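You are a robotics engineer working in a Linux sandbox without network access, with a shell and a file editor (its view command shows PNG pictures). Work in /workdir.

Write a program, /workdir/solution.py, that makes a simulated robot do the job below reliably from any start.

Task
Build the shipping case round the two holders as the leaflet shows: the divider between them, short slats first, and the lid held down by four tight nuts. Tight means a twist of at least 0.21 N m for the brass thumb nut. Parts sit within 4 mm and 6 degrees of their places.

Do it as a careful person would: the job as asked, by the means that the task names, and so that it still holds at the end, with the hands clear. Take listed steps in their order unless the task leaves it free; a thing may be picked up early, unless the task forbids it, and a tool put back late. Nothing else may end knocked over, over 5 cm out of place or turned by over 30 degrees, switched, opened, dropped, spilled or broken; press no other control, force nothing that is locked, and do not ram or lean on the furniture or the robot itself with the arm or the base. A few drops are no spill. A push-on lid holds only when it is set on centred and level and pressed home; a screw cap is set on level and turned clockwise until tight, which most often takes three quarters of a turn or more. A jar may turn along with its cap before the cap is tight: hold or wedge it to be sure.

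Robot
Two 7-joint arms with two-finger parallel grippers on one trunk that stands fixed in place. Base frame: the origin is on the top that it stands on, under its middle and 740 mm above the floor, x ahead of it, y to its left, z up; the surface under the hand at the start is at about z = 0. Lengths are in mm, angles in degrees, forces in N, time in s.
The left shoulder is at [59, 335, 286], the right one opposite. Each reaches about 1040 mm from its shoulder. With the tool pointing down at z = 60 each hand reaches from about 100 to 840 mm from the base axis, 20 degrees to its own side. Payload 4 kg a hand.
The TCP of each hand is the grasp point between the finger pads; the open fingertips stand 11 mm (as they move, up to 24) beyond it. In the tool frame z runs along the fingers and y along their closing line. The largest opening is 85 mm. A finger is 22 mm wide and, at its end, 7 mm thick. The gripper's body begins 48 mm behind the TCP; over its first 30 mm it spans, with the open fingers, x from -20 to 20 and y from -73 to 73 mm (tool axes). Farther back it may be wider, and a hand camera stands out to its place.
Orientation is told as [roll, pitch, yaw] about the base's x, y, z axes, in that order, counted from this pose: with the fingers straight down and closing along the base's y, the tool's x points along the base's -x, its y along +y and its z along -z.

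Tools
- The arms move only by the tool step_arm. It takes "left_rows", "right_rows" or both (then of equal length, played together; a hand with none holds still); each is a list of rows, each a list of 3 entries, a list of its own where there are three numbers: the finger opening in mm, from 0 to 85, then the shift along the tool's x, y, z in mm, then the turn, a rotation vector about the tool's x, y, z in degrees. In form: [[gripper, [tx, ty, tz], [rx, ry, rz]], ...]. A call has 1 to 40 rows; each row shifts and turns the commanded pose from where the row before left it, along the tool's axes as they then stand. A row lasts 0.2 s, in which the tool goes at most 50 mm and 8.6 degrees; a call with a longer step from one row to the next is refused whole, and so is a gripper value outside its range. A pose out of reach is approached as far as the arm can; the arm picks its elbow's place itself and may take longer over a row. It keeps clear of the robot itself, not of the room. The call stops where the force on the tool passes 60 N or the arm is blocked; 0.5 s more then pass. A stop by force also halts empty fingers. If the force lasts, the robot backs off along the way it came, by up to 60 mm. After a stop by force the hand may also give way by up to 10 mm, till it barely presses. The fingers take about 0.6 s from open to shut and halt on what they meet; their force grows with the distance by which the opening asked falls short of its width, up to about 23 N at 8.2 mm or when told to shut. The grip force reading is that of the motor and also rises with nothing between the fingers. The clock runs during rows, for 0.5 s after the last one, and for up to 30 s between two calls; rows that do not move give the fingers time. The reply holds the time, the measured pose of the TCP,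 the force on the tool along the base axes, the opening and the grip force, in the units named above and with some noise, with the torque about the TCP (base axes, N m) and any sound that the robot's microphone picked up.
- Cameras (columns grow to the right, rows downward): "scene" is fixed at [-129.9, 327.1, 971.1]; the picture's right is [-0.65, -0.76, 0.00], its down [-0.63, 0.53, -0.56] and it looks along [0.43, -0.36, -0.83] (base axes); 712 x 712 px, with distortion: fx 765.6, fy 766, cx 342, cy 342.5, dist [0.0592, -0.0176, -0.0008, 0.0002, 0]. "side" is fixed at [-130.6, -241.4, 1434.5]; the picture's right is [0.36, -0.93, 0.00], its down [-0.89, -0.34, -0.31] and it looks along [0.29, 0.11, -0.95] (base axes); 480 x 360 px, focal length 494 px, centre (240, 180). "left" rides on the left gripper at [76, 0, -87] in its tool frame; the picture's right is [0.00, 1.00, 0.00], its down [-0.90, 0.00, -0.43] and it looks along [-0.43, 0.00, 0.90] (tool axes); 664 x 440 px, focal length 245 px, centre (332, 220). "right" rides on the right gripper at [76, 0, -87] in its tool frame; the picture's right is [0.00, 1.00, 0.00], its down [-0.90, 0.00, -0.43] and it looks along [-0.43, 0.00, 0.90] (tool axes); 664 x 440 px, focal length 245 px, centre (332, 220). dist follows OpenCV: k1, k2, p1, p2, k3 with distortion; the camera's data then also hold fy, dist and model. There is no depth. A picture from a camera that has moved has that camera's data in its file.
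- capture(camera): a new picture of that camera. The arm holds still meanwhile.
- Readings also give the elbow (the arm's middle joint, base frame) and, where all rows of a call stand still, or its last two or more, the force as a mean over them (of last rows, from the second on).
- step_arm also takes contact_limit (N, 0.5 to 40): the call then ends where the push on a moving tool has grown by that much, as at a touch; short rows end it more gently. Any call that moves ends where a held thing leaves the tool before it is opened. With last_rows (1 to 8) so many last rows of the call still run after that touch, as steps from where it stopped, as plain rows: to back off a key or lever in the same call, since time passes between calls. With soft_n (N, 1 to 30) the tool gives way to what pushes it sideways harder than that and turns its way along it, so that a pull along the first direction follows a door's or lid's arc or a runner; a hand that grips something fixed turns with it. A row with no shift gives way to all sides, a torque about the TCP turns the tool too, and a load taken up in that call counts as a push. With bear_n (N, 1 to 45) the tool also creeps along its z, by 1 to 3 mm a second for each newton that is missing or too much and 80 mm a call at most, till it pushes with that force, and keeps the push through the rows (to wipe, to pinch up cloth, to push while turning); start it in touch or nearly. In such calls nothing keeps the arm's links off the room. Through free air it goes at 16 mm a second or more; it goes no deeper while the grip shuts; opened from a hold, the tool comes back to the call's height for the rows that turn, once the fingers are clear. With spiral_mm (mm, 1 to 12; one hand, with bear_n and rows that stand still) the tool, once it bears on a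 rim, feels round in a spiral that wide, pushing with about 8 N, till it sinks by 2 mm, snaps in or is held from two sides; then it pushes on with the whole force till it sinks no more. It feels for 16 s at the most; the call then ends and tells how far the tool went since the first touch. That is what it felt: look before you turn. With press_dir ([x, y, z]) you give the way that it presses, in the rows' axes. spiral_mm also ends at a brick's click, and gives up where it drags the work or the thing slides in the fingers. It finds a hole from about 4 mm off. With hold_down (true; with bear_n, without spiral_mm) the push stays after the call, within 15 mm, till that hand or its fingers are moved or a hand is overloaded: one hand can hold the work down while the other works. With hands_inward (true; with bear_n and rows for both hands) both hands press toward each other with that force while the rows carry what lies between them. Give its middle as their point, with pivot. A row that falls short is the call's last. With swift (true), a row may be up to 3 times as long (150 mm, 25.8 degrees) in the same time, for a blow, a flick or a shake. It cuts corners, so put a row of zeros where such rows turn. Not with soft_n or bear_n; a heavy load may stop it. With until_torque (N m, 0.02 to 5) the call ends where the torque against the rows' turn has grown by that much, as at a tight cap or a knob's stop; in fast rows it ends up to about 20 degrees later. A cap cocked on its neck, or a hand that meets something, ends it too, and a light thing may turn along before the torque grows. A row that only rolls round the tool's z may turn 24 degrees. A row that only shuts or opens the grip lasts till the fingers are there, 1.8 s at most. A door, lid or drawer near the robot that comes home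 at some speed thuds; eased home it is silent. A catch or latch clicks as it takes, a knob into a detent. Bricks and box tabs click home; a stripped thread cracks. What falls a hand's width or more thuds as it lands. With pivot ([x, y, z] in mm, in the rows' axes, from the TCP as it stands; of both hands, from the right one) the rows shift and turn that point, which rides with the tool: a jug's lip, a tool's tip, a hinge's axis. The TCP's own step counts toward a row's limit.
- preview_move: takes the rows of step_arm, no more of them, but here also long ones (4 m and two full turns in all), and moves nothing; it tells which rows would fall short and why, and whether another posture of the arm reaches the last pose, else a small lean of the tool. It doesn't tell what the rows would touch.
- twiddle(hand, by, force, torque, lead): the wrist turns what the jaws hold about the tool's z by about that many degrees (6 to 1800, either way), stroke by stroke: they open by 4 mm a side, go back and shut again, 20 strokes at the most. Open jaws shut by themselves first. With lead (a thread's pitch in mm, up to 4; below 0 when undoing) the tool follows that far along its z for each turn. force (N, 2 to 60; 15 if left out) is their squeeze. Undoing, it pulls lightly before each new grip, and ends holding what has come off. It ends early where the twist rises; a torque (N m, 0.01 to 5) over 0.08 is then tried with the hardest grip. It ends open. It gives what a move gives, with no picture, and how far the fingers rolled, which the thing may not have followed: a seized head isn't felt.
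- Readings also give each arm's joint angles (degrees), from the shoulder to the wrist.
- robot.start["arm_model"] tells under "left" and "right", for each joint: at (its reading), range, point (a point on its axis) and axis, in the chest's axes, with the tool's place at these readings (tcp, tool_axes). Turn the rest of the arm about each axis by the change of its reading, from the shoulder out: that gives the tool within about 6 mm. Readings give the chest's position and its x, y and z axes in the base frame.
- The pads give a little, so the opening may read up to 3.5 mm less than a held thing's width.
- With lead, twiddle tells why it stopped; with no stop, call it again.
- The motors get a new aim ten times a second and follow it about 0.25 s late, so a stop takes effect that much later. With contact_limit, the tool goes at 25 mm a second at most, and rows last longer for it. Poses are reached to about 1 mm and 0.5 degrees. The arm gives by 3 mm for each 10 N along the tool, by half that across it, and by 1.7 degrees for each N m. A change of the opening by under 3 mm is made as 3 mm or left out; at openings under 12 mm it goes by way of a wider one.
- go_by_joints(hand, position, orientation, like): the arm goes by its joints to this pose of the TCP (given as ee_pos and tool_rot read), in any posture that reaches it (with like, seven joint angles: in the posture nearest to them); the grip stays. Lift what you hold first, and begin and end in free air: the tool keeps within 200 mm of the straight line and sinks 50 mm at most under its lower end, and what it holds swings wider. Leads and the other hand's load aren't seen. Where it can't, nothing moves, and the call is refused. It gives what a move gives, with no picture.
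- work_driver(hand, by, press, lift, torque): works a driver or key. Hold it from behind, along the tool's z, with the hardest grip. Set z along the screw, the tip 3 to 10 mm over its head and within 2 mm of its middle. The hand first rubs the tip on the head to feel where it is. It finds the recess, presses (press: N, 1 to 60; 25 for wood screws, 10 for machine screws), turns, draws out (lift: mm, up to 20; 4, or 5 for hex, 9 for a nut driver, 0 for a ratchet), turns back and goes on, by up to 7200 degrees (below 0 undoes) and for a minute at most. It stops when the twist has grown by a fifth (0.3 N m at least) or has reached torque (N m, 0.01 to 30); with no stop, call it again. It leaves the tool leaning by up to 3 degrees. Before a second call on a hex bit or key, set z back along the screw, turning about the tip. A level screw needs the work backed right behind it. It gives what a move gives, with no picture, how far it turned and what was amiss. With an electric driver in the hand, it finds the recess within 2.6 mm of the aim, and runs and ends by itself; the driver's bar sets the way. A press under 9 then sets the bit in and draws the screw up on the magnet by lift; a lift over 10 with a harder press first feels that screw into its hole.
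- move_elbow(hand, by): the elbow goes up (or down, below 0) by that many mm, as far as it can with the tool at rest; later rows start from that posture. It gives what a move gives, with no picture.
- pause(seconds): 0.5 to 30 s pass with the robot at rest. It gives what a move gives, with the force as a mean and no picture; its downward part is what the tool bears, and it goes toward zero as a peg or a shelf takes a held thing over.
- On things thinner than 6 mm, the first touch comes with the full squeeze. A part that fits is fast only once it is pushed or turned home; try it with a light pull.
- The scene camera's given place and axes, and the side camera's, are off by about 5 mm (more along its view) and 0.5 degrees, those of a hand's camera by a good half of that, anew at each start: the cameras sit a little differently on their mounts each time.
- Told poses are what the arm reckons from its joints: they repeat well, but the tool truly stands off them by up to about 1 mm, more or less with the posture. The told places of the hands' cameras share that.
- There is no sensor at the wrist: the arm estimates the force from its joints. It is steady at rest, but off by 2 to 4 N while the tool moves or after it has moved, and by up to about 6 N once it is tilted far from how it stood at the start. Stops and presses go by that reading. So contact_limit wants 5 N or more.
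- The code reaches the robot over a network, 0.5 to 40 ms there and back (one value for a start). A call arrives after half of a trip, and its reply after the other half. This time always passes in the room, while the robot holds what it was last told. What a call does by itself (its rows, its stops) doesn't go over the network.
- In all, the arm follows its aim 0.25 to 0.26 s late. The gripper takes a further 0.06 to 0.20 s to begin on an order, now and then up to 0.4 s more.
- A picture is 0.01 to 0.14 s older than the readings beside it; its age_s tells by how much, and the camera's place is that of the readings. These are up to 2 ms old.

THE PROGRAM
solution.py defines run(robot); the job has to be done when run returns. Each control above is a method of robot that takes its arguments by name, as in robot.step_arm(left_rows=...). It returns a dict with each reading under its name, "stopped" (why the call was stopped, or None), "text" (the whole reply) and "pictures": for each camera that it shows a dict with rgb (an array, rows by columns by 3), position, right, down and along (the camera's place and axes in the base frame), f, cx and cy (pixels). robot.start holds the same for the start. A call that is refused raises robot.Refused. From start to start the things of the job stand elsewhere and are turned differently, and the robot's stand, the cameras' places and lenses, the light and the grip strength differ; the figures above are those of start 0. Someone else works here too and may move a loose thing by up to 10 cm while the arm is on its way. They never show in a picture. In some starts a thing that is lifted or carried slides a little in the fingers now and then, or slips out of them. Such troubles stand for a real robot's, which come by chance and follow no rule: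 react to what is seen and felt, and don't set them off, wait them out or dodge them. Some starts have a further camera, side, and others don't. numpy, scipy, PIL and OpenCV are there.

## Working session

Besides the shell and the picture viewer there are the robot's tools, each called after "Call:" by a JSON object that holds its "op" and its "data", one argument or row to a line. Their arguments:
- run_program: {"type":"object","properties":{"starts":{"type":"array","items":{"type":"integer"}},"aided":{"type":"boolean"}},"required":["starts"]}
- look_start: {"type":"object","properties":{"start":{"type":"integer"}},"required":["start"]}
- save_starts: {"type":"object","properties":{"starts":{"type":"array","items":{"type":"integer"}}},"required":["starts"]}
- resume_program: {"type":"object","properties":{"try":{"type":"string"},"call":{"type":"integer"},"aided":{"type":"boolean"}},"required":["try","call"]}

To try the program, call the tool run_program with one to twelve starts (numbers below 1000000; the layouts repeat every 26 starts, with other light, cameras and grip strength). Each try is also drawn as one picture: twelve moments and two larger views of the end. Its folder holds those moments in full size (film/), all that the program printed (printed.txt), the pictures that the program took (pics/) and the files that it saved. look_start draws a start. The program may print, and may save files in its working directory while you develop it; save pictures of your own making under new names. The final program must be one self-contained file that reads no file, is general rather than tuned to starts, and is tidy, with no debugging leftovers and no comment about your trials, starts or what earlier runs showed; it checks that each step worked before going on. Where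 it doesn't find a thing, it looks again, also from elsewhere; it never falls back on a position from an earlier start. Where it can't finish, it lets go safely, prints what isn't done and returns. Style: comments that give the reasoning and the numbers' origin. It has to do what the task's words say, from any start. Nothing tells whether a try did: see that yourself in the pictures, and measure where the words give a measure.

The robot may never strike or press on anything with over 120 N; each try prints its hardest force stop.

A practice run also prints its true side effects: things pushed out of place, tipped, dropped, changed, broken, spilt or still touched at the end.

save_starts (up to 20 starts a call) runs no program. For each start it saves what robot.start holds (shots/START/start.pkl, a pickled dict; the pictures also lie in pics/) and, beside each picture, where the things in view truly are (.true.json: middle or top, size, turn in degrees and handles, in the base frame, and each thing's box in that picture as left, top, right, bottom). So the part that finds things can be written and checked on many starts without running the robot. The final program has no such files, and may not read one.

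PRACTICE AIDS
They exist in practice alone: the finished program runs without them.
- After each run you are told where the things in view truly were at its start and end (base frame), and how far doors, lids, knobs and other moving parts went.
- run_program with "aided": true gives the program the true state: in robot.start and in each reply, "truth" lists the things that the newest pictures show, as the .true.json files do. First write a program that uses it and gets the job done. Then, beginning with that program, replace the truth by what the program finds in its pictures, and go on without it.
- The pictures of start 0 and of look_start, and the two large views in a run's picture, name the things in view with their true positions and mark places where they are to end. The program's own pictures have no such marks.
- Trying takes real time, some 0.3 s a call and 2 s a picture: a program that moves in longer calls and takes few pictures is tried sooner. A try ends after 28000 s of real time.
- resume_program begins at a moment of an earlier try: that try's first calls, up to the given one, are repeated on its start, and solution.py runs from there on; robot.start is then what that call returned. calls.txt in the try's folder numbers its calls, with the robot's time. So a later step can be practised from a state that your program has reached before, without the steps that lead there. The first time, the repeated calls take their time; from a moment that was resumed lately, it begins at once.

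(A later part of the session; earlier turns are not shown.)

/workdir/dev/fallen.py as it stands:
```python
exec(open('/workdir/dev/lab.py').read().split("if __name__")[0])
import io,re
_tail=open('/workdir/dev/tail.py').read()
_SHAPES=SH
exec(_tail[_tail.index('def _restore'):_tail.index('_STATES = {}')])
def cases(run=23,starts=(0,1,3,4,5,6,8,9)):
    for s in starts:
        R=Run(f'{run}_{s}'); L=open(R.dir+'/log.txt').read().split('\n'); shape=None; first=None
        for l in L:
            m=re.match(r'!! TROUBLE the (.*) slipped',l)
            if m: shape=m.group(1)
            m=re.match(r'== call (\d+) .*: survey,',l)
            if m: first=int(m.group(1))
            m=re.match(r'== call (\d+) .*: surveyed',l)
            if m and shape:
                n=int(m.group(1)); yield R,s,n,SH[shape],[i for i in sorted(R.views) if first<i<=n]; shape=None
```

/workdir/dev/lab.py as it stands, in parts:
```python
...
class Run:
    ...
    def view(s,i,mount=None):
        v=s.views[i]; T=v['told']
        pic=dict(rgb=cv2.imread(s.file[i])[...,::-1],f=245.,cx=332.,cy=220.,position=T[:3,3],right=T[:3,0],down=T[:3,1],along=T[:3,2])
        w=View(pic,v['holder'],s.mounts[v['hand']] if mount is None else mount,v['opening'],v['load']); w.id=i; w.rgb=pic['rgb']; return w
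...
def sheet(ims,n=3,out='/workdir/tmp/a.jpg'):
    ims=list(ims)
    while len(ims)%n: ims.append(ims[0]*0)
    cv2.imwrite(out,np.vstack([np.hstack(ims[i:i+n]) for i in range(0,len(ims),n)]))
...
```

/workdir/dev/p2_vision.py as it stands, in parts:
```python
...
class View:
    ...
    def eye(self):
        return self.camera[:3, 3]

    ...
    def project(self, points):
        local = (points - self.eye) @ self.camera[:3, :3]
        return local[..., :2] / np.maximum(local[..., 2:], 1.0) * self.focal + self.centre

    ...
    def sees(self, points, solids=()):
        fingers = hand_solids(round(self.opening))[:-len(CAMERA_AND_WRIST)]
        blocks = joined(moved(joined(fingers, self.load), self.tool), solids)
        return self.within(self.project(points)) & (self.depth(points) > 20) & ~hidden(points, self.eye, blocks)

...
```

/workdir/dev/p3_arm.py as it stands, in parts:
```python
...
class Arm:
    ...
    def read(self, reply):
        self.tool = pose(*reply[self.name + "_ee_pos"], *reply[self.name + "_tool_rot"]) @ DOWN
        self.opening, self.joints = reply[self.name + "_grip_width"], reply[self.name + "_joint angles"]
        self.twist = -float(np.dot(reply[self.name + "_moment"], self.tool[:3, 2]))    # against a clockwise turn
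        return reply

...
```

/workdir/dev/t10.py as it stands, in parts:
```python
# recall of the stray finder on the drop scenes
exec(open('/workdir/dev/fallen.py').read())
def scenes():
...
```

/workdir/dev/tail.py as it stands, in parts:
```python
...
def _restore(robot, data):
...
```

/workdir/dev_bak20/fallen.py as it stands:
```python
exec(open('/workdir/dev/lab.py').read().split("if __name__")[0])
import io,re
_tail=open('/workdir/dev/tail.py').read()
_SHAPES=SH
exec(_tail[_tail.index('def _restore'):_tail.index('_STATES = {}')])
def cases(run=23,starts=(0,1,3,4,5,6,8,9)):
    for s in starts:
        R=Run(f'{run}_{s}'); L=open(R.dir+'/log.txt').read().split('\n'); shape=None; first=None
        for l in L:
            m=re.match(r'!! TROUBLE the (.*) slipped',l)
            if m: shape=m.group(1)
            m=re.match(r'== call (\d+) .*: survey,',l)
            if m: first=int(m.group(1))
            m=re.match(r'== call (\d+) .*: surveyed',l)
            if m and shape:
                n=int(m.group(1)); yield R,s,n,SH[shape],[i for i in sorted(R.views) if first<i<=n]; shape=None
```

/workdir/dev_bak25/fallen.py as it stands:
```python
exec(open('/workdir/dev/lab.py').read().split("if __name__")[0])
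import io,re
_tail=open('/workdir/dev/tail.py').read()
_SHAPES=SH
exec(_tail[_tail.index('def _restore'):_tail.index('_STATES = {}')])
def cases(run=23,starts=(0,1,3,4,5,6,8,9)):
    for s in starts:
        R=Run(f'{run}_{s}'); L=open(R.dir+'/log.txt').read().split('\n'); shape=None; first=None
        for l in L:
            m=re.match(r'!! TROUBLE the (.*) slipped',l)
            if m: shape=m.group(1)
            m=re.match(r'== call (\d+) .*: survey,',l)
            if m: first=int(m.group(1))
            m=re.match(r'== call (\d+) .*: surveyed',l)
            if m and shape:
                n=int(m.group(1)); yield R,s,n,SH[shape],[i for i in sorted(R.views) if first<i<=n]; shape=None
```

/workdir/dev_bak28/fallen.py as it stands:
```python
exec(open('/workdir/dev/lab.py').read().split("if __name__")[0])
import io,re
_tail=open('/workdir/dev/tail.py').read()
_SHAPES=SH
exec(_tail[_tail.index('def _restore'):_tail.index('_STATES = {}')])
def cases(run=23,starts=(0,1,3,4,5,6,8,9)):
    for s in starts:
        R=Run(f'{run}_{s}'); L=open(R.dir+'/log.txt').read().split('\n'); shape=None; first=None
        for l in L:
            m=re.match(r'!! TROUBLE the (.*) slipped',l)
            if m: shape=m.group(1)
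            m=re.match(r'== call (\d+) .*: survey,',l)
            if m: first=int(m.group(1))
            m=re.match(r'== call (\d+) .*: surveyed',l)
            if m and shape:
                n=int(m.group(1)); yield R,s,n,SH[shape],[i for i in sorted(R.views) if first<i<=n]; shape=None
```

Call:
{"op": "run_program", "data": {
  "starts": [7,22,9,25]
}}

```text
start 7: the program ran to its end; ended at 1326 s after 924 calls; force stops 0; side effects: none; picture: runs/028_start7/film.png
truly, at the start (base frame, mm): case floor middle [405.0, -60.0, 99.0], turned -90.0 degrees; short slat middle [226.0, -231.0, 14.0], turned 0.0 degrees; short slat middle [199.0, -289.0, 14.0], turned -2.0 degrees; long slat middle [268.0, 132.0, 14.0], turned 3.0 degrees; long slat middle [300.0, 174.0, 14.0], turned 0.0 degrees; short slat middle [214.0, -345.0, 14.0], turned -2.0 degrees; short slat middle [241.0, -400.0, 14.0], turned 3.0 degrees; long slat middle [268.0, 227.0, 14.0], turned -3.0 degrees; long slat middle [288.0, 276.0, 14.0], turned 0.0 degrees; short slat middle [213.0, -447.0, 14.0], turned 6.0 degrees; short slat middle [262.0, -533.0, 14.0], turned -2.0 degrees; long slat middle [280.0, 328.0, 14.0], turned 1.0 degrees; long slat middle [237.0, 389.0, 14.0], turned 11.0 degrees; waxed holder middle [404.0, -270.0, 79.0], turned -102.0 degrees; waxed holder middle [516.0, -396.0, 79.0], turned -115.0 degrees; card divider middle [459.0, 204.0, 76.0], turned -94.0 degrees
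truly, at the end (base frame, mm): case floor middle [405.0, -62.0, 99.0], turned -91.0 degrees; short slat middle [408.0, 41.0, 25.0], turned 179.0 degrees; short slat middle [403.0, -164.0, 79.0], turned -1.0 degrees; long slat middle [467.0, -63.0, 160.0], turned 89.0 degrees; long slat middle [343.0, -60.0, 160.0], turned 89.0 degrees; short slat middle [408.0, 41.0, 79.0], turned 179.0 degrees; short slat middle [403.0, -165.0, 25.0], turned -1.0 degrees; long slat middle [344.0, -61.0, 52.0], turned 89.0 degrees; long slat middle [468.0, -63.0, 52.0], turned 89.0 degrees; short slat middle [404.0, -165.0, 133.0], turned -2.0 degrees; short slat middle [408.0, 42.0, 133.0], turned -1.0 degrees; long slat middle [468.0, -62.0, 106.0], turned 89.0 degrees; long slat middle [344.0, -60.0, 106.0], turned 89.0 degrees; waxed holder middle [407.0, -15.0, 91.0], turned -90.0 degrees; waxed holder middle [404.0, -108.0, 91.0], turned -90.0 degrees; card divider middle [403.0, -62.0, 82.0], turned 179.0 degrees
Looking again: the short slat isn't where it was.
A nut stands fast at 0.72 N m, 1.0 mm from its seat.
A nut stands fast at 0.55 N m, 0.6 mm from its seat.
A nut stands fast at 0.72 N m, -0.2 mm from its seat.
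A nut stands fast at 0.71 N m, -0.2 mm from its seat.
A nut stands fast at 0.62 N m, 0.9 mm from its seat.
A nut stands fast at 0.70 N m, 0.9 mm from its seat.
A nut stands fast at 0.50 N m, -0.7 mm from its seat.
The case is built and its four nuts are tight.
end: real 3433 s, robot 1326 s, 924 calls, 0 steps left

start 22: the program ran to its end; ended at 1564 s after 955 calls; force stops 0; side effects: none; picture: runs/028_start22/film.png
truly, at the start (base frame, mm): case floor middle [405.0, 40.0, 99.0], turned -90.0 degrees; short slat middle [255.0, -156.0, 14.0], turned -3.0 degrees; short slat middle [238.0, -208.0, 14.0], turned 0.0 degrees; long slat middle [269.0, 225.0, 14.0], turned 7.0 degrees; long slat middle [283.0, 280.0, 14.0], turned 2.0 degrees; short slat middle [246.0, -249.0, 14.0], turned -2.0 degrees; short slat middle [271.0, -299.0, 14.0], turned -4.0 degrees; long slat middle [312.0, 336.0, 14.0], turned 0.0 degrees; long slat middle [300.0, 372.0, 14.0], turned 0.0 degrees; short slat middle [231.0, -344.0, 14.0], turned -2.0 degrees; short slat middle [226.0, -424.0, 14.0], turned 21.0 degrees; long slat middle [299.0, 418.0, 14.0], turned -1.0 degrees; long slat middle [268.0, 510.0, 14.0], turned -8.0 degrees; waxed holder middle [421.0, -173.0, 79.0], turned -74.0 degrees; waxed holder middle [422.0, -316.0, 79.0], turned -88.0 degrees; card divider middle [481.0, 317.0, 76.0], turned -108.0 degrees
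truly, at the end (base frame, mm): case floor middle [403.0, 42.0, 99.0], turned -90.0 degrees; short slat middle [403.0, 145.0, 25.0], turned -179.0 degrees; short slat middle [404.0, -62.0, 79.0], turned 0.0 degrees; long slat middle [465.0, 43.0, 52.0], turned 90.0 degrees; long slat middle [342.0, 41.0, 52.0], turned 90.0 degrees; short slat middle [404.0, 145.0, 133.0], turned 179.0 degrees; short slat middle [403.0, -61.0, 25.0], turned 1.0 degrees; long slat middle [342.0, 42.0, 106.0], turned 90.0 degrees; long slat middle [466.0, 41.0, 160.0], turned 90.0 degrees; short slat middle [404.0, 144.0, 79.0], turned 180.0 degrees; short slat middle [404.0, -62.0, 133.0], turned -180.0 degrees; long slat middle [465.0, 42.0, 106.0], turned 89.0 degrees; long slat middle [342.0, 41.0, 160.0], turned -90.0 degrees; waxed holder middle [402.0, 88.0, 91.0], turned -90.0 degrees; waxed holder middle [404.0, -4.0, 91.0], turned -90.0 degrees; card divider middle [402.0, 41.0, 82.0], turned 180.0 degrees
Looking again: the short slat slipped out of the fingers.
Looking again: the short slat slipped out of the fingers.
Looking again: the short slat isn't where it was.
A nut stands fast at 0.58 N m, 0.4 mm from its seat.
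A nut stands fast at 0.81 N m, 0.3 mm from its seat.
A nut stands fast at 0.63 N m, -0.2 mm from its seat.
A nut stands fast at 0.65 N m, 0.3 mm from its seat.
A nut stands fast at 0.40 N m, -0.1 mm from its seat.
A nut stands fast at 0.67 N m, 0.2 mm from its seat.
A nut stands fast at 0.47 N m, -0.1 mm from its seat.
The case is built and its four nuts are tight.
end: real 3566 s, robot 1564 s, 955 calls, 0 steps left

start 9: the program ran to its end; ended at 1359 s after 944 calls; force stops 0; side effects: none; picture: runs/028_start9/film.png
truly, at the start (base frame, mm): case floor middle [405.0, 90.0, 99.0], turned -90.0 degrees; short slat middle [198.0, -64.0, 14.0], turned -7.0 degrees; short slat middle [269.0, -144.0, 14.0], turned -4.0 degrees; long slat middle [306.0, 276.0, 14.0], turned -3.0 degrees; long slat middle [257.0, 326.0, 14.0], turned 0.0 degrees; short slat middle [214.0, -187.0, 14.0], turned -3.0 degrees; short slat middle [190.0, -240.0, 14.0], turned 1.0 degrees; long slat middle [269.0, 379.0, 14.0], turned -2.0 degrees; long slat middle [288.0, 427.0, 14.0], turned -3.0 degrees; short slat middle [278.0, -291.0, 14.0], turned -4.0 degrees; short slat middle [227.0, -344.0, 14.0], turned -6.0 degrees; long slat middle [253.0, 481.0, 14.0], turned -3.0 degrees; long slat middle [255.0, 555.0, 14.0], turned -6.0 degrees; waxed holder middle [427.0, -139.0, 79.0], turned -95.0 degrees; waxed holder middle [495.0, -250.0, 79.0], turned -95.0 degrees; card divider middle [537.0, 339.0, 76.0], turned -60.0 degrees
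truly, at the end (base frame, mm): case floor middle [404.0, 93.0, 99.0], turned -92.0 degrees; short slat middle [406.0, 197.0, 25.0], turned 178.0 degrees; short slat middle [407.0, 195.0, 79.0], turned 179.0 degrees; long slat middle [468.0, 92.0, 52.0], turned 88.0 degrees; long slat middle [343.0, 96.0, 52.0], turned 88.0 degrees; short slat middle [402.0, -9.0, 79.0], turned -2.0 degrees; short slat middle [402.0, -10.0, 133.0], turned 179.0 degrees; long slat middle [466.0, 92.0, 106.0], turned 88.0 degrees; long slat middle [343.0, 96.0, 106.0], turned 88.0 degrees; short slat middle [401.0, -9.0, 25.0], turned -2.0 degrees; short slat middle [407.0, 196.0, 133.0], turned 178.0 degrees; long slat middle [342.0, 95.0, 160.0], turned 88.0 degrees; long slat middle [466.0, 92.0, 160.0], turned -92.0 degrees; waxed holder middle [404.0, 140.0, 91.0], turned -91.0 degrees; waxed holder middle [405.0, 47.0, 91.0], turned -91.0 degrees; card divider middle [403.0, 93.0, 82.0], turned -1.0 degrees
A nut stands fast at 0.77 N m, -1.3 mm from its seat.
A nut stands fast at 0.56 N m, 0.1 mm from its seat.
A nut stands fast at 0.55 N m, -0.7 mm from its seat.
A nut stands fast at 0.76 N m, -0.1 mm from its seat.
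A nut stands fast at 0.56 N m, -0.9 mm from its seat.
A nut stands fast at 0.65 N m, -0.5 mm from its seat.
A nut stands fast at 0.64 N m, -0.4 mm from its seat.
The case is built and its four nuts are tight.
end: real 3931 s, robot 1359 s, 944 calls, 0 steps left

start 25: the program ran to its end; ended at 1435 s after 913 calls; force stops 0; side effects: none; picture: runs/028_start25/film.png
truly, at the start (base frame, mm): case floor middle [401.0, -115.0, 99.0], turned -91.0 degrees; short slat middle [205.0, -270.0, 14.0], turned -2.0 degrees; short slat middle [245.0, -325.0, 14.0], turned 7.0 degrees; long slat middle [328.0, 72.0, 14.0], turned 0.0 degrees; long slat middle [302.0, 115.0, 14.0], turned 4.0 degrees; short slat middle [234.0, -398.0, 14.0], turned 5.0 degrees; short slat middle [287.0, -451.0, 14.0], turned 3.0 degrees; long slat middle [219.0, 178.0, 14.0], turned 5.0 degrees; long slat middle [291.0, 228.0, 14.0], turned 1.0 degrees; short slat middle [258.0, -498.0, 14.0], turned 6.0 degrees; short slat middle [232.0, -562.0, 14.0], turned -11.0 degrees; long slat middle [300.0, 269.0, 14.0], turned -3.0 degrees; long slat middle [265.0, 351.0, 14.0], turned 161.0 degrees; waxed holder middle [407.0, -343.0, 79.0], turned -124.0 degrees; waxed holder middle [544.0, -480.0, 79.0], turned -97.0 degrees; card divider middle [469.0, 163.0, 76.0], turned -83.0 degrees
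truly, at the end (base frame, mm): case floor middle [402.0, -116.0, 99.0], turned -91.0 degrees; short slat middle [400.0, -219.0, 79.0], turned -1.0 degrees; short slat middle [405.0, -12.0, 25.0], turned -1.0 degrees; long slat middle [464.0, -118.0, 106.0], turned -91.0 degrees; long slat middle [340.0, -113.0, 52.0], turned 88.0 degrees; short slat middle [400.0, -220.0, 25.0], turned -1.0 degrees; short slat middle [405.0, -12.0, 133.0], turned -1.0 degrees; long slat middle [464.0, -118.0, 52.0], turned 88.0 degrees; long slat middle [340.0, -114.0, 106.0], turned 89.0 degrees; short slat middle [400.0, -219.0, 133.0], turned -1.0 degrees; short slat middle [405.0, -14.0, 79.0], turned -1.0 degrees; long slat middle [463.0, -117.0, 160.0], turned 88.0 degrees; long slat middle [341.0, -114.0, 160.0], turned -91.0 degrees; waxed holder middle [403.0, -69.0, 91.0], turned -92.0 degrees; waxed holder middle [399.0, -162.0, 91.0], turned -91.0 degrees; card divider middle [402.0, -116.0, 82.0], turned -1.0 degrees
Looking again: the short slat slipped out of the fingers.
A nut stands fast at 0.45 N m, 0.1 mm from its seat.
A nut stands fast at 0.49 N m, 0.0 mm from its seat.
A nut stands fast at 0.60 N m, 1.2 mm from its seat.
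Looking again: the nut slipped out of the fingers.
Looking again: no nut can be had.
Looking again: no nut can be had.
Looking again: no nut can be had.
Looking again: no nut can be had.
Looking again: no nut can be had.
Looking again: no nut can be had.
Not done: nut, tightening of a nut, tightening of a nut, tightening of a nut.
end: real 2838 s, robot 1435 s, 913 calls, 4 steps left
```

```bash
cd /workdir && W=200 dev/lg 28_25 "nut slipped" 14 60 1 | grep -v "^#.*capture" | cut -c1-230; grep -n "detect\|TROUBLE\|plan" runs/028_start25/log.txt | tail -40 | cut -c1-200
```

```text
   plan 0.8s cost 0.6 left nut  (589.8 218.9 -0.0 | 0.0 -0.0 -0.0) tool (589.8 218.9 26.5 | 0.0 -0.0 20.0) w26 o46 
#697 t1058.4 left {7} [589.8, 218.6, 239.2] [0.0, 0.0, 20.2] F [-0.5, -0.9, 0.3] w 46.5 g0 q [-18, 52, -71, 70, 48, 88, 116]  
   fit450 nut  [698] (590.2 218.8 -0.2 | -0.0 0.0 0.0) moved [0.4, -0.1, -0.2, -0.0, 0.0, 0.0] s0.94
#699 t1060.1 left {5} [589.0, 218.1, 68.0] [0.2, 0.2, 19.8] F [-0.1, 0.2, 1.9] w 46.5 g0 q [-18, 63, -63, 83, 58, 70, 108]  
   fit451 nut  [700] (589.8 218.5 0.3 | 0.0 -0.0 0.0) moved [-0.4, -0.3, 0.3, 0.0, -0.0, 0.0] s0.92
   fit452 nut  [698, 700] (590.1 218.7 -0.2 | 0.0 0.0 0.0) moved [0.4, 0.2, -0.2, 0.0, 0.0, 0.0] s0.92
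#701 t1062.6 left {10, cl8} [590.4, 219.0, 26.6] [0.3, 0.1, 19.8] F [0.6, 0.3, 1.1] w 46.5 g0 q [-17, 66, -60, 84, 60, 66, 107]  
   fit453 nut  [702, 700] (589.6 218.4 0.6 | 0.0 -0.0 -0.0) moved [-0.5, -0.3, 0.6, 0.0, -0.0, -0.0] s0.94
#703 t1064.3 left {1} [590.9, 219.1, 27.2] [-0.2, -0.2, 20.1] F [-0.3, -0.2, 0.9] w 26.0 g23 q [-18, 66, -60, 84, 60, 65, 106]  
#704 t1066.9 left {7} [591.6, 219.7, 243.2] [-0.2, -0.2, 20.2] F [1.4, 0.8, 0.4] w 26.0 g24 q [-18, 51, -70, 69, 47, 88, 117]  
== call 704 real 2379s: insert, 4 steps left, next nut
   fit454 nut hand [705] (1.7 -0.2 26.5 | 180.0 -0.1 -160.0) moved [-0.1, -0.2, 0.0, 0.0, -0.0, 0.0] s0.93
   fit455 nut hand [705] (1.5 -0.3 26.6 | 179.9 0.4 -160.0) moved [0.1, -0.2, -0.1, 0.0, -0.6, 0.0] s0.93
#706 t1068.6 left {9} [514.0, 61.6, 251.0] [0.0, -0.4, 19.3] F [1.2, -0.4, -0.4] w 0.0 g18 q [0, 48, -68, 72, 44, 87, 99] stopped in row 5 (left hand): the held thing left the tool
!! TROUBLE the nut slipped out of the fingers
#707 t1069.5 left {1} [513.8, 61.5, 251.0] [0.0, -0.3, 19.3] F [1.2, -0.3, -0.5] w 9.9 g0 q [0, 48, -69, 72, 44, 87, 99]  
== call 707 real 2383s: survey, 4 steps left, next nut
#708 t1072.4 left {12} [390.9, 478.5, 271.2] [-0.1, 24.8, 9.8] F [0.7, -1.2, 0.7] w 85.2 g0 q [-58, 51, -81, 81, 38, 110, 148]  
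#710 t1074.7 left {9} [491.8, 407.9, 318.9] [0.4, 15.0, 70.4] F [0.2, -0.7, 1.3] w 85.2 g0 q [-53, 40, -69, 73, 22, 93, 98]  
#712 t1078.1 left {14} [411.9, 438.0, 289.6] [-0.2, 0.2, 149.9] F [0.6, 0.1, 0.4] w 85.2 g0 q [-57, 15, -50, 98, 12, 72, 34]  
#714 t1079.8 left {6} [400.4, 257.8, 260.4] [0.2, 9.9, 130.0] F [0.8, 0.5, 1.1] w 85.2 g0 q [-49, 10, -62, 112, 3, 56, 37]  
#716 t1084.8 left {18} [321.6, 177.5, 270.8] [-0.1, 19.8, 60.2] F [0.7, -0.7, 1.1] w 85.2 g0 q [-51, 32, -91, 110, 13, 68, 76]  
#718 t1087.9 left {13} [471.1, 138.3, 330.0] [-0.2, 20.1, -0.3] F [-0.4, -0.5, 0.2] w 85.2 g0 q [-6, 51, -77, 56, 34, 114, 126]  
#720 t1090.7 left {11} [368.8, 134.9, 309.6] [0.2, -0.3, -45.7] F [1.9, -1.8, 0.5] w 85.2 g0 q [-22, 41, -98, 96, 41, 91, 148]  
#722 t1093.8 left {13} [343.7, 47.4, 310.3] [0.0, 0.0, 14.3] F [2.1, -1.0, 1.0] w 85.2 g0 q [-3, 30, -75, 89, 29, 83, 92]  
#724 t1096.4 left {10} [406.8, -17.2, 309.6] [0.2, -0.3, 74.2] F [0.3, 0.1, 0.6] w 85.2 g0 q [17, 34, -52, 72, 26, 86, 40]  
#726 t1098.9 left {9} [494.6, 5.4, 310.2] [0.3, -0.1, 133.8] F [1.1, -0.6, 1.3] w 85.2 g0 q [19, 37, -37, 60, 21, 89, -4]  
#728 t1101.2 left {9} [517.7, 92.1, 310.1] [0.2, -0.1, -165.4] F [0.9, -1.1, -1.2] w 85.2 g0 q [15, 31, -22, 67, 11, 84, -50]  
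#730 t1103.6 left {9} [456.3, 156.7, 309.7] [0.4, 0.1, -105.6] F [1.8, -0.5, 0.7] w 85.2 g0 q [16, 18, -11, 85, 4, 77, -101]  
   case (402.3 -115.6 0.0 | -0.0 -0.0 -1.3) s0.70
   detect nut 0.1s
   detect nothing 0.0s
== call 731 real 2426s: put_in, 4 steps left, next nut
!! TROUBLE no nut can be had
== call 731 real 2426s: survey, 4 steps left, next nut
#732 t1113.5 left {31} [403.3, 446.6, 270.3] [0.1, 25.4, 9.5] F [-0.9, -0.4, 0.6] w 85.2 g0 q [-51, 45, -68, 80, 30, 105, 153]  
#734 t1116.0 left {9} [501.2, 375.4, 320.6] [-0.2, 14.7, 70.0] F [-0.4, -1.0, 0.0] w 85.2 g0 q [-45, 34, -56, 74, 13, 89, 103]  
#736 t1119.3 left {14} [420.8, 406.5, 290.2] [0.0, 0.0, 150.3] F [1.2, -0.6, 0.6] w 85.2 g0 q [-40, 12, -34, 98, 7, 72, 34]  
#738 t1121.1 left {5} [412.0, 225.9, 260.1] [0.1, 10.1, 129.8] F [0.3, -1.9, 0.6] w 85.2 g0 q [-28, 9, -44, 110, 0, 56, 35]  
#740 t1125.1 left {17} [331.4, 145.8, 269.7] [-0.2, 19.7, 60.3] F [0.6, -0.6, 0.5] w 85.2 g0 q [-42, 24, -78, 108, 5, 65, 83]  
#742 t1128.0 left {12} [483.4, 105.0, 329.3] [-0.2, 20.4, -0.5] F [1.4, -0.4, 1.1] w 85.2 g0 q [1, 52, -69, 49, 32, 115, 128]  
#744 t1130.4 left {9} [377.6, 101.9, 309.7] [0.1, -0.3, -45.9] F [1.8, -0.5, 0.9] w 85.2 g0 q [-15, 40, -92, 91, 40, 90, 149]  
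#746 t1133.2 left {10} [354.6, 15.8, 310.3] [0.4, 0.2, 14.5] F [1.2, 0.6, 1.4] w 85.2 g0 q [6, 32, -69, 84, 30, 85, 91]  
#748 t1135.5 left {9} [417.9, -49.2, 309.6] [0.2, 0.0, 74.1] F [1.1, -0.1, 1.2] w 85.2 g0 q [23, 37, -49, 65, 27, 89, 40]  
#750 t1137.9 left {9} [504.2, -26.8, 311.0] [0.1, 0.1, 134.1] F [-0.7, -1.0, 0.8] w 85.2 g0 q [25, 41, -32, 52, 20, 92, -4]  
#752 t1140.3 left {9} [528.7, 60.1, 310.6] [0.3, 0.2, -165.6] F [-0.1, -1.6, -0.1] w 85.2 g0 q [20, 34, -21, 61, 11, 86, -52]  
#754 t1142.7 left {9} [465.9, 124.3, 310.1] [0.0, 0.2, -105.8] F [0.9, 1.3, 1.2] w 85.2 g0 q [22, 21, -8, 80, 3, 79, -104]  
   case (402.3 -116.0 -0.0 | -0.0 -0.1 -1.4) s0.73
   detect nut 0.3s
   detect nothing 0.0s
== call 755 real 2479s: survey, 4 steps left, next nut
#756 t1155.8 left {29} [420.2, 499.6, 298.7] [-0.2, 0.0, 40.0] F [0.7, -1.6, -0.3] w 85.2 g0 q [-61, 19, -48, 92, 14, 75, 151]  
#757 t1157.6 right {6} [401.5, -494.1, 270.3] [0.0, 25.1, -9.8] F [-1.7, 0.4, 1.9] w 85.2 g0 q [-43, 35, -37, 78, 19, 99, 175]  
#759 t1160.0 right {9} [502.3, -424.5, 320.0] [0.3, 14.8, -70.1] F [-0.8, -1.8, 1.0] w 85.2 g0 q [-36, 29, -27, 71, 0, 90, 121]  
#761 t1163.4 right {14} [421.2, -453.8, 289.8] [-0.2, 0.2, -149.8] F [0.7, -0.7, 0.5] w 85.2 g0 q [-25, 12, -8, 97, 1, 72, 48]  
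#763 t1165.3 right {6} [411.9, -273.4, 259.9] [-0.3, 9.5, -130.3] F [1.5, -2.9, 2.4] w 85.2 g0 q [-14, 6, -18, 111, -6, 57, 48]  
#765 t1169.5 right {18} [331.3, -194.4, 269.2] [0.5, 19.8, -60.0] F [0.0, -1.1, 2.4] w 85.2 g0 q [-28, 9, -41, 110, -14, 69, 113]  
#767 t1172.7 right {13} [482.1, -153.4, 329.3] [0.1, 20.1, 0.2] F [-1.6, -0.4, 2.0] w 85.2 g0 q [-1, 42, -47, 55, 17, 109, 142]  
   case (402.0 -115.8 -0.7 | -0.0 -0.1 -1.3) s0.78
   detect nut 0.0s
   detect nothing 0.0s
== call 768 real 2512s: put_in, 4 steps left, next nut
!! TROUBLE no nut can be had
== call 768 real 2512s: survey, 4 steps left, next nut
#769 t1178.0 right {8} [422.5, -442.7, 270.8] [-0.2, 25.1, -10.0] F [-0.9, -0.6, 1.5] w 85.2 g0 q [-40, 37, -45, 77, 20, 100, 165]  
#771 t1181.1 right {9} [521.9, -371.6, 320.1] [-0.1, 15.2, -69.9] F [-1.2, -1.6, 2.0] w 85.2 g0 q [-32, 31, -33, 69, 2, 90, 112]  
#773 t1184.8 right {12} [443.7, -402.0, 290.6] [0.1, 0.2, -150.2] F [2.5, -1.2, 1.6] w 85.2 g0 q [-22, 13, -13, 95, 3, 72, 37]  
#775 t1186.5 right {5} [431.9, -221.9, 259.6] [0.0, 9.9, -130.1] F [0.8, -1.9, 2.3] w 85.2 g0 q [-10, 10, -24, 107, -2, 56, 37]  
#777 t1190.3 right {16} [353.3, -142.3, 269.6] [0.0, 19.7, -59.9] F [0.9, -1.7, 1.9] w 85.2 g0 q [-25, 17, -51, 104, -7, 67, 98]  
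   case (401.8 -116.4 -0.7 | -0.2 -0.0 -1.3) s0.84
   detect nut 0.1s
   detect nothing 0.0s
== call 778 real 2534s: survey, 4 steps left, next nut
#779 t1196.6 right {14} [420.1, -500.0, 298.0] [0.0, 0.3, -40.1] F [0.6, -1.1, 1.6] w 85.2 g0 q [-60, 19, -47, 92, 14, 76, 151]  
#780 t1198.6 left {7} [423.2, 498.1, 270.8] [0.3, 25.1, 10.2] F [-0.1, 0.2, 1.1] w 85.2 g0 q [-46, 41, -48, 73, 25, 104, 169]  
484:   plan 0.2s cost 1.1 right short slat  (414.5 -384.0 -0.3 | 0.0 -0.1 4.9) tool (412.1 -384.3 28.6 | -0.0 10.1 -175.1) w18 o38 
517:   plan 0.1s cost 2.9 right short slat  (257.8 -496.9 -0.0 | 0.2 -0.2 5.7) tool (262.4 -496.5 29.7 | 0.2 19.8 5.7) w18 o38 
548:   plan 0.2s cost 0.9 left long slat  (301.2 269.5 0.6 | -0.0 0.1 176.8) tool (305.8 269.3 30.3 | 0.1 19.9 -3.2) w18 o38 
584:   plan 0.1s cost 1.5 left long slat  (266.2 351.7 0.4 | -0.0 0.1 161.4) tool (270.6 350.2 30.1 | 0.0 19.9 -18.6) w18 o38 
617:   plan 0.2s cost 0.6 left lid  (180.3 -84.3 -1.1 | -0.2 0.1 101.8) tool (179.2 -79.6 36.6 | -0.2 20.1 101.7) w18 o38 
657:   detect nut 0.7s (439.9 -462.8 0.5 | 0.0 0.0 0.0)s1.00 (366.1 -585.6 0.5 | -0.0 -0.0 0.0)s0.94
667:   detect nut 0.6s (597.2 292.9 0.6 | 0.0 0.0 0.0)s0.98 (589.8 218.9 -0.0 | 0.0 -0.0 -0.0)s0.91
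669:   plan 1.6s cost 0.6 right nut  (366.1 -585.6 0.5 | -0.0 -0.0 0.0) tool (366.1 -585.6 27.0 | 0.0 0.0 140.0) w26 o46 
758:   plan 2.0s cost 0.6 right nut  (439.9 -462.8 0.5 | 0.0 0.0 0.0) tool (439.9 -462.8 27.1 | -0.0 0.0 -140.0) w26 o46 
856:   plan 1.1s cost 0.6 left nut  (597.2 292.9 0.6 | 0.0 0.0 0.0) tool (597.2 292.9 27.2 | 0.0 0.0 20.0) w26 o46 
946:   plan 0.8s cost 0.6 left nut  (589.8 218.9 -0.0 | 0.0 -0.0 -0.0) tool (589.8 218.9 26.5 | 0.0 -0.0 20.0) w26 o46 
960:!! TROUBLE the nut slipped out of the fingers
976:   detect nut 0.1s
977:   detect nothing 0.0s
979:!! TROUBLE no nut can be had
994:   detect nut 0.3s
995:   detect nothing 0.0s
1005:   detect nut 0.0s
1006:   detect nothing 0.0s
1008:!! TROUBLE no nut can be had
1016:   detect nut 0.1s
1017:   detect nothing 0.0s
1033:   detect nut 0.7s
1034:   detect nothing 0.0s
1036:!! TROUBLE no nut can be had
1051:   detect nut 0.2s
1052:   detect nothing 0.0s
1062:   detect nut 0.0s
1063:   detect nothing 0.0s
1065:!! TROUBLE no nut can be had
1074:   detect nut 0.0s
1075:   detect nothing 0.0s
1090:   detect nut 0.1s
1091:   detect nothing 0.0s
1093:!! TROUBLE no nut can be had
1108:   detect nut 0.4s
1109:   detect nothing 0.0s
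1119:   detect nut 0.0s
1120:   detect nothing 0.0s
1122:!! TROUBLE no nut can be had
```

View /workdir/runs/028_start25/film.png

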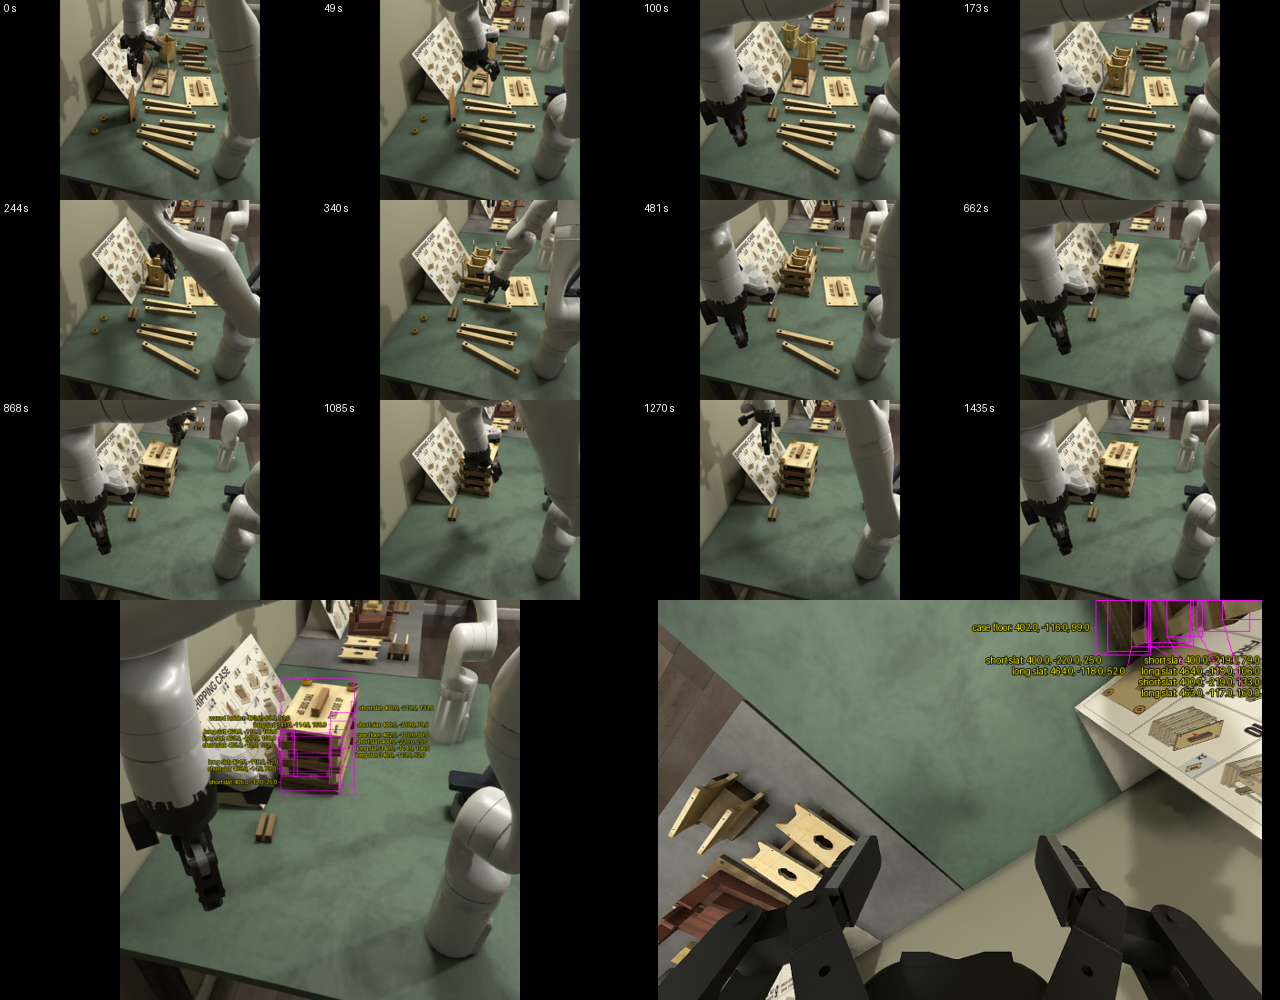

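```bash
cd /workdir && python3 dev/lab.py 28_25 v 719 721 723 725 727 729 && grep -n "heard" runs/028_start25/log.txt | tail -5 | cut -c1-60,200-420
```

```text
311:#203 t292.7 r2.1 step_arm right {'right_rows': 1} [402.5
375:#241 t329.8 r2.5 step_arm right {'right_rows': 1} [407.6
408:#263 t357.6 r2.0 step_arm left {'left_rows': 1} [464.0, 
462:#299 t403.6 r4.1 step_arm right {'right_rows': 15} [441. (right hand): the held thing left the tool; the commanded pose is now the measured one ['heard: thud']
959:#706 t1068.6 r3.4 step_arm left {'left_rows': 9} [514.0,hand): the held thing left the tool; the commanded pose is now the measured one ['heard: thud']
```

View /workdir/tmp/a.jpg

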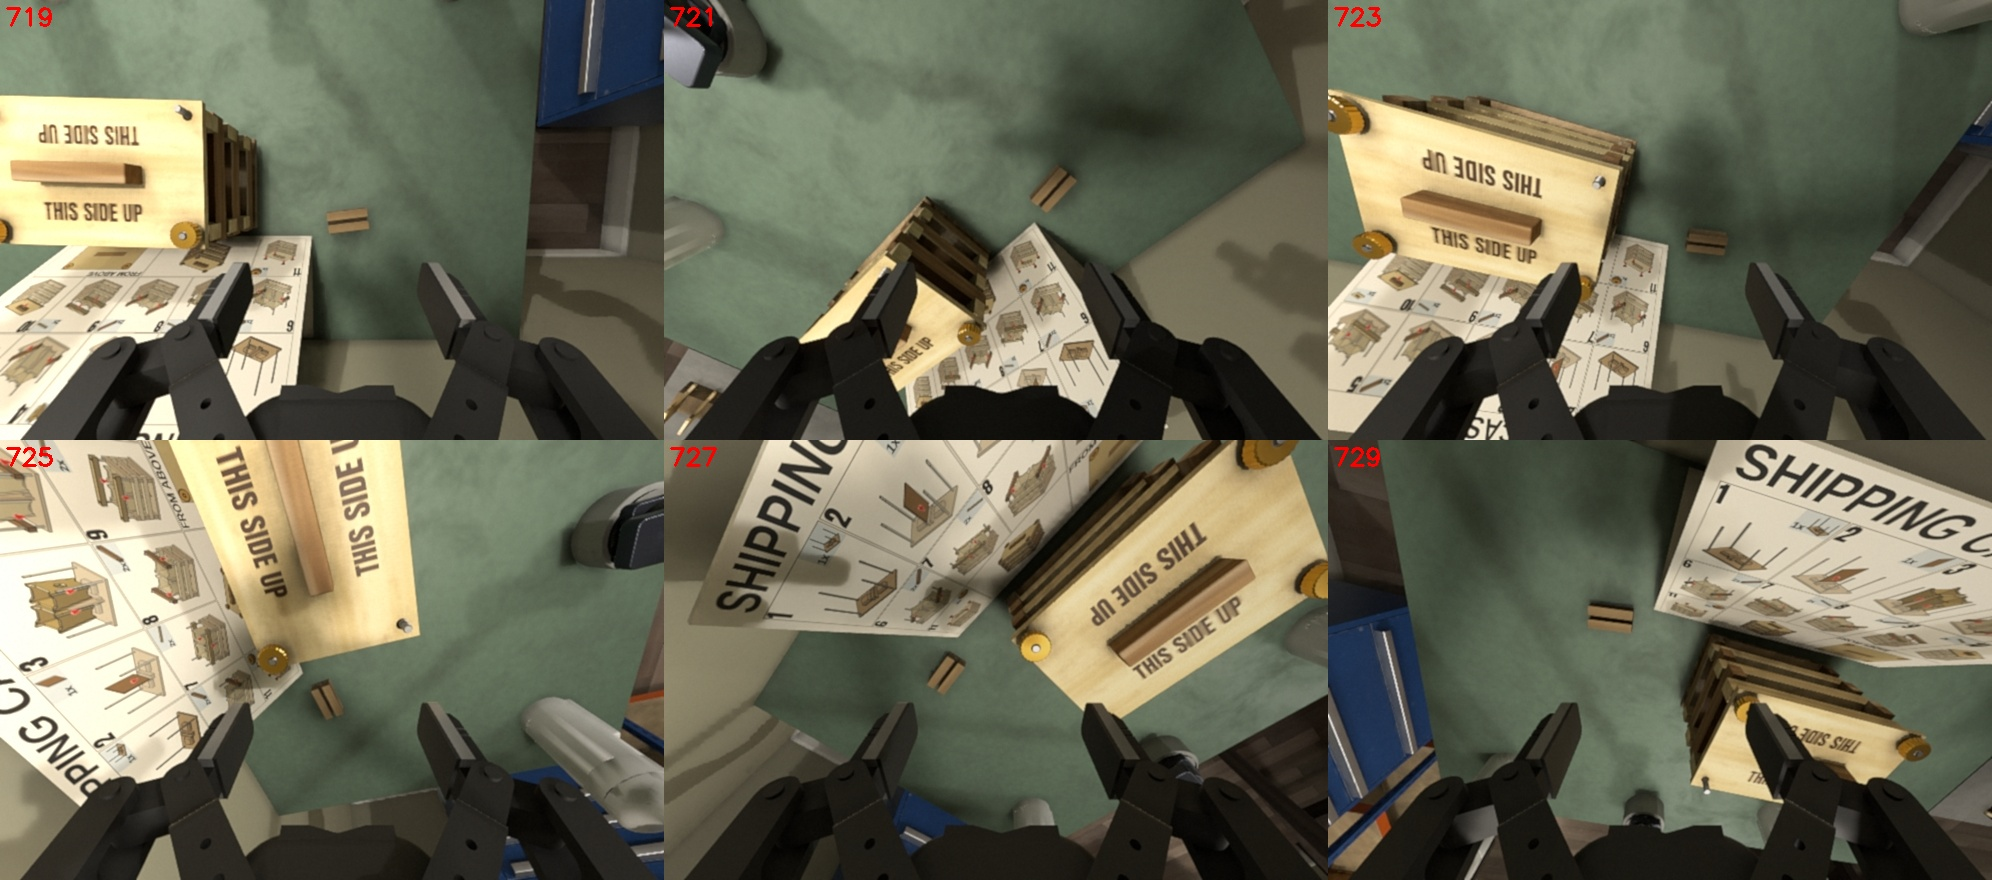

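```bash
cd /workdir && python3 dev/lab.py 28_25 v 709 711 713 715 717 731
```

```text
(no output)
```

View /workdir/tmp/a.jpg

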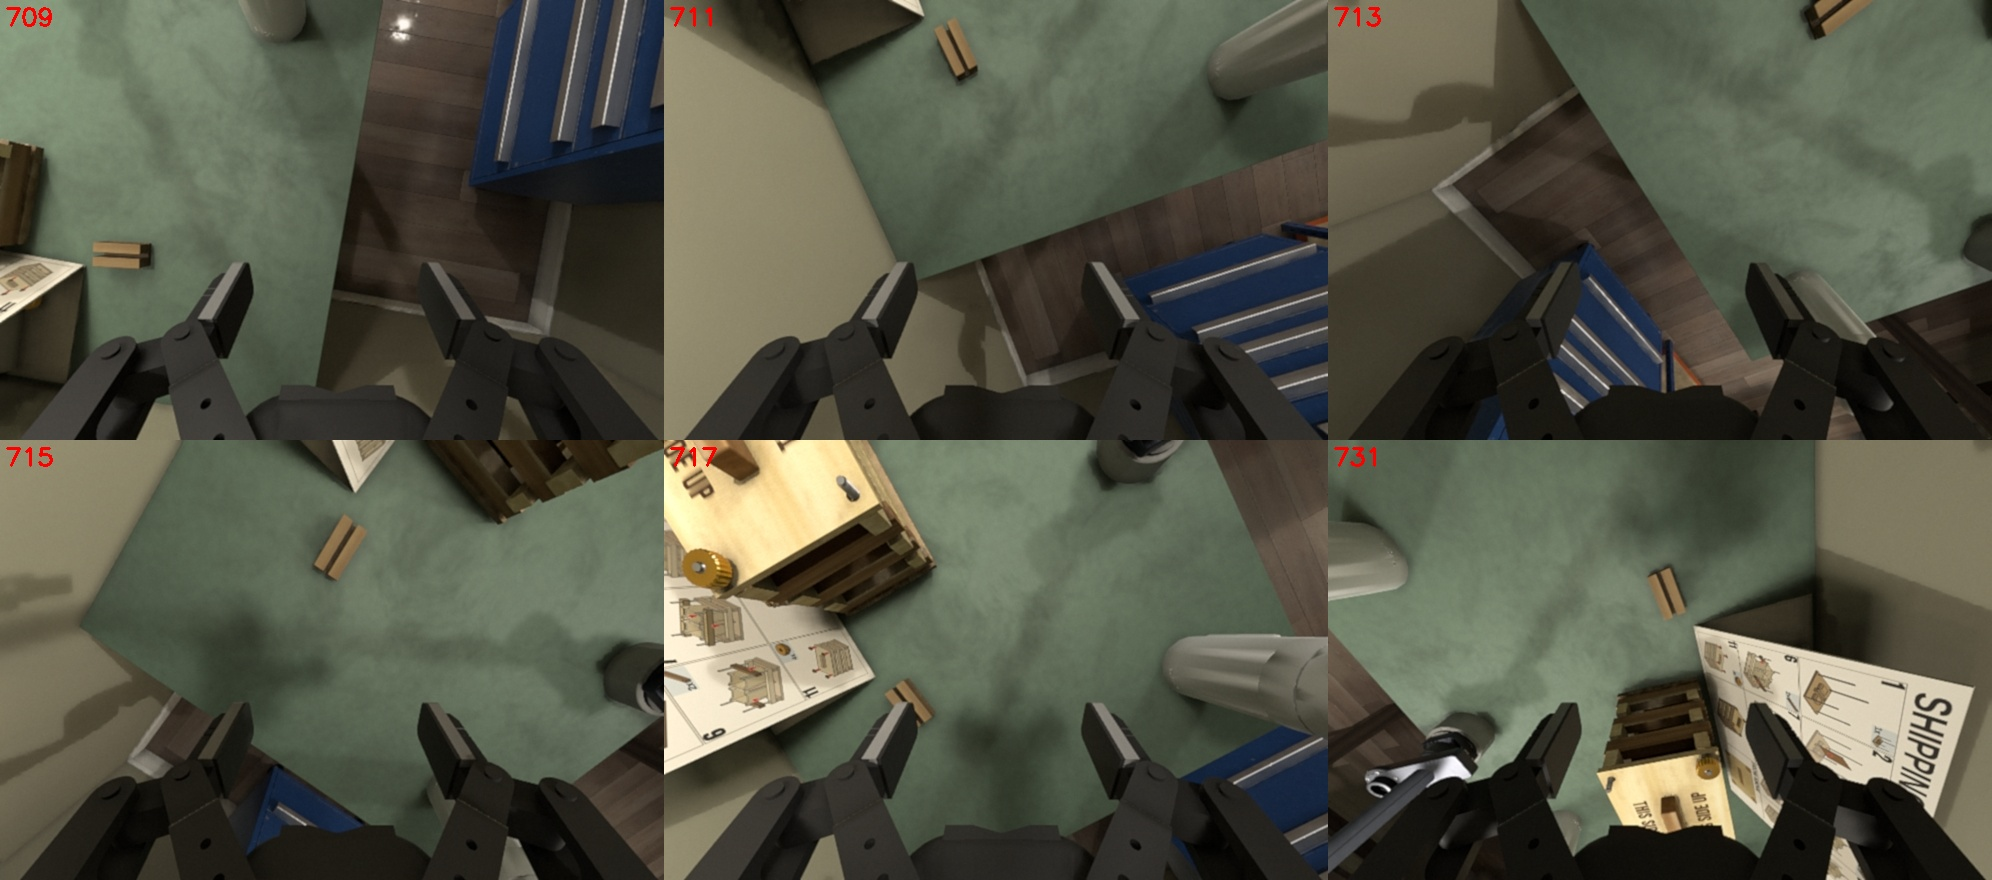

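```bash
cd /workdir && cat > tmp/n6.py <<'E'
exec(open('/workdir/dev/fallen.py').read())
R=Run('28_25'); job=_restore(None,R.states[731])
v=R.view(709); ray=v.camera[:3,:3]@np.r_[(np.array([33,305])-v.centre)/v.focal,1]; p=v.eye+ray*(10-v.eye[2])/ray[2]; print(p)
print(job.fixed[4]); 
ims=[]
for i in sorted(R.views):
    if i<707 or R.views[i]['hand']!='left': continue
    w=R.view(i)
    if w.sees(p[None],job.fixed[4:5])[0] or i==709:
        c=w.project(p); M=np.array([[5,0,200-5*c[0]],[0,5,200-5*c[1]]]); im=cv2.warpAffine(np.ascontiguousarray(w.rgb[...,::-1]),M,(400,400),flags=cv2.INTER_CUBIC); cv2.putText(im,str(i),(5,25),0,.8,(0,0,255),2); ims.append(im)
print(len(ims)); sheet(ims[:12],4)
E
python3 tmp/n6.py
```

```text
[571.49  37.12  10.  ]
[[  -0.88    0.      0.48  436.86]
 [   0.88   -0.     -0.48 -442.86]
 [  -0.     -1.     -0.   -333.02]
 [   0.      1.      0.    -94.98]
 [  -0.48    0.     -0.88  232.64]
 [   0.48   -0.      0.88 -547.64]]
5
```

View /workdir/tmp/a.jpg

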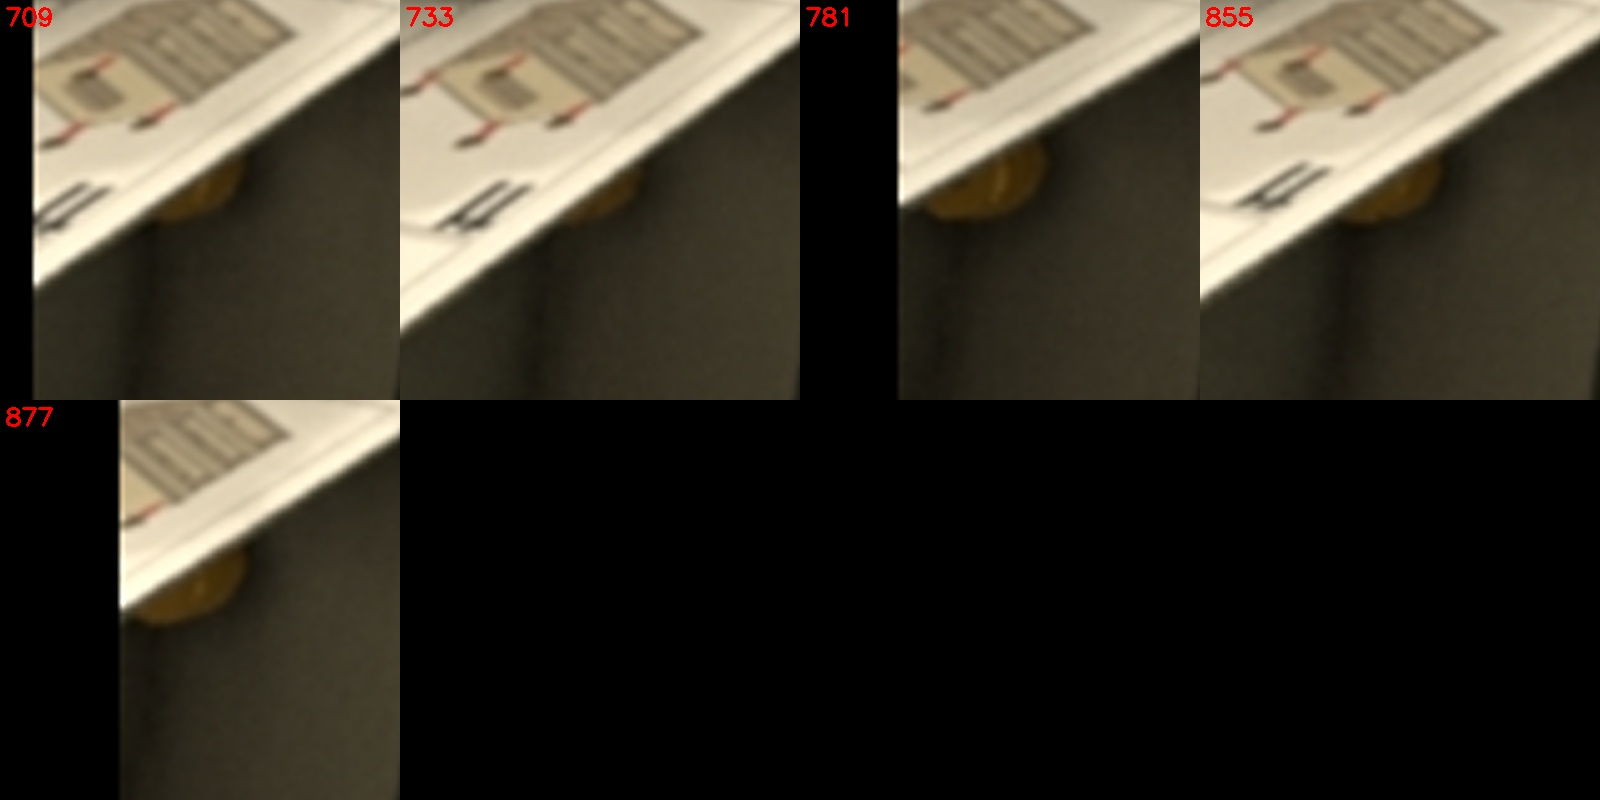

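```bash
cd /workdir && python3 - <<'E'
import glob,re,collections
tot=collections.Counter(); sl=collections.Counter(); n=0; ns=0
for f in sorted(glob.glob('runs/*/log.txt')):
    L=open(f).read()
    if '~~' in L or not L.startswith('== call 0'): continue
    s=re.findall(r'TROUBLE the (.*) slipped',L); c=re.findall(r'insert, \d+ steps left, next (.*)',L)
    if len(c)<10: continue
    n+=1
    if s:
        ns+=1; tot.update(c); sl.update(s); print(f.split('/')[1],len(c),s)
print(n,ns,tot,sl)
E
```

```text
020_start7 15 ['short slat']
025_start17 21 ['long slat']
025_start2 21 ['long slat', 'short slat', 'long slat', 'lid']
025_start20 21 ['short slat']
025_start22 22 ['nut', 'nut', 'nut']
025_start7 18 ['short slat', 'nut']
028_start22 20 ['short slat', 'short slat']
028_start25 22 ['short slat', 'nut']
33 8 Counter({'short slat': 50, 'long slat': 49, 'nut': 28, 'holder': 18, 'divider': 8, 'lid': 7}) Counter({'short slat': 7, 'nut': 5, 'long slat': 3, 'lid': 1})
```

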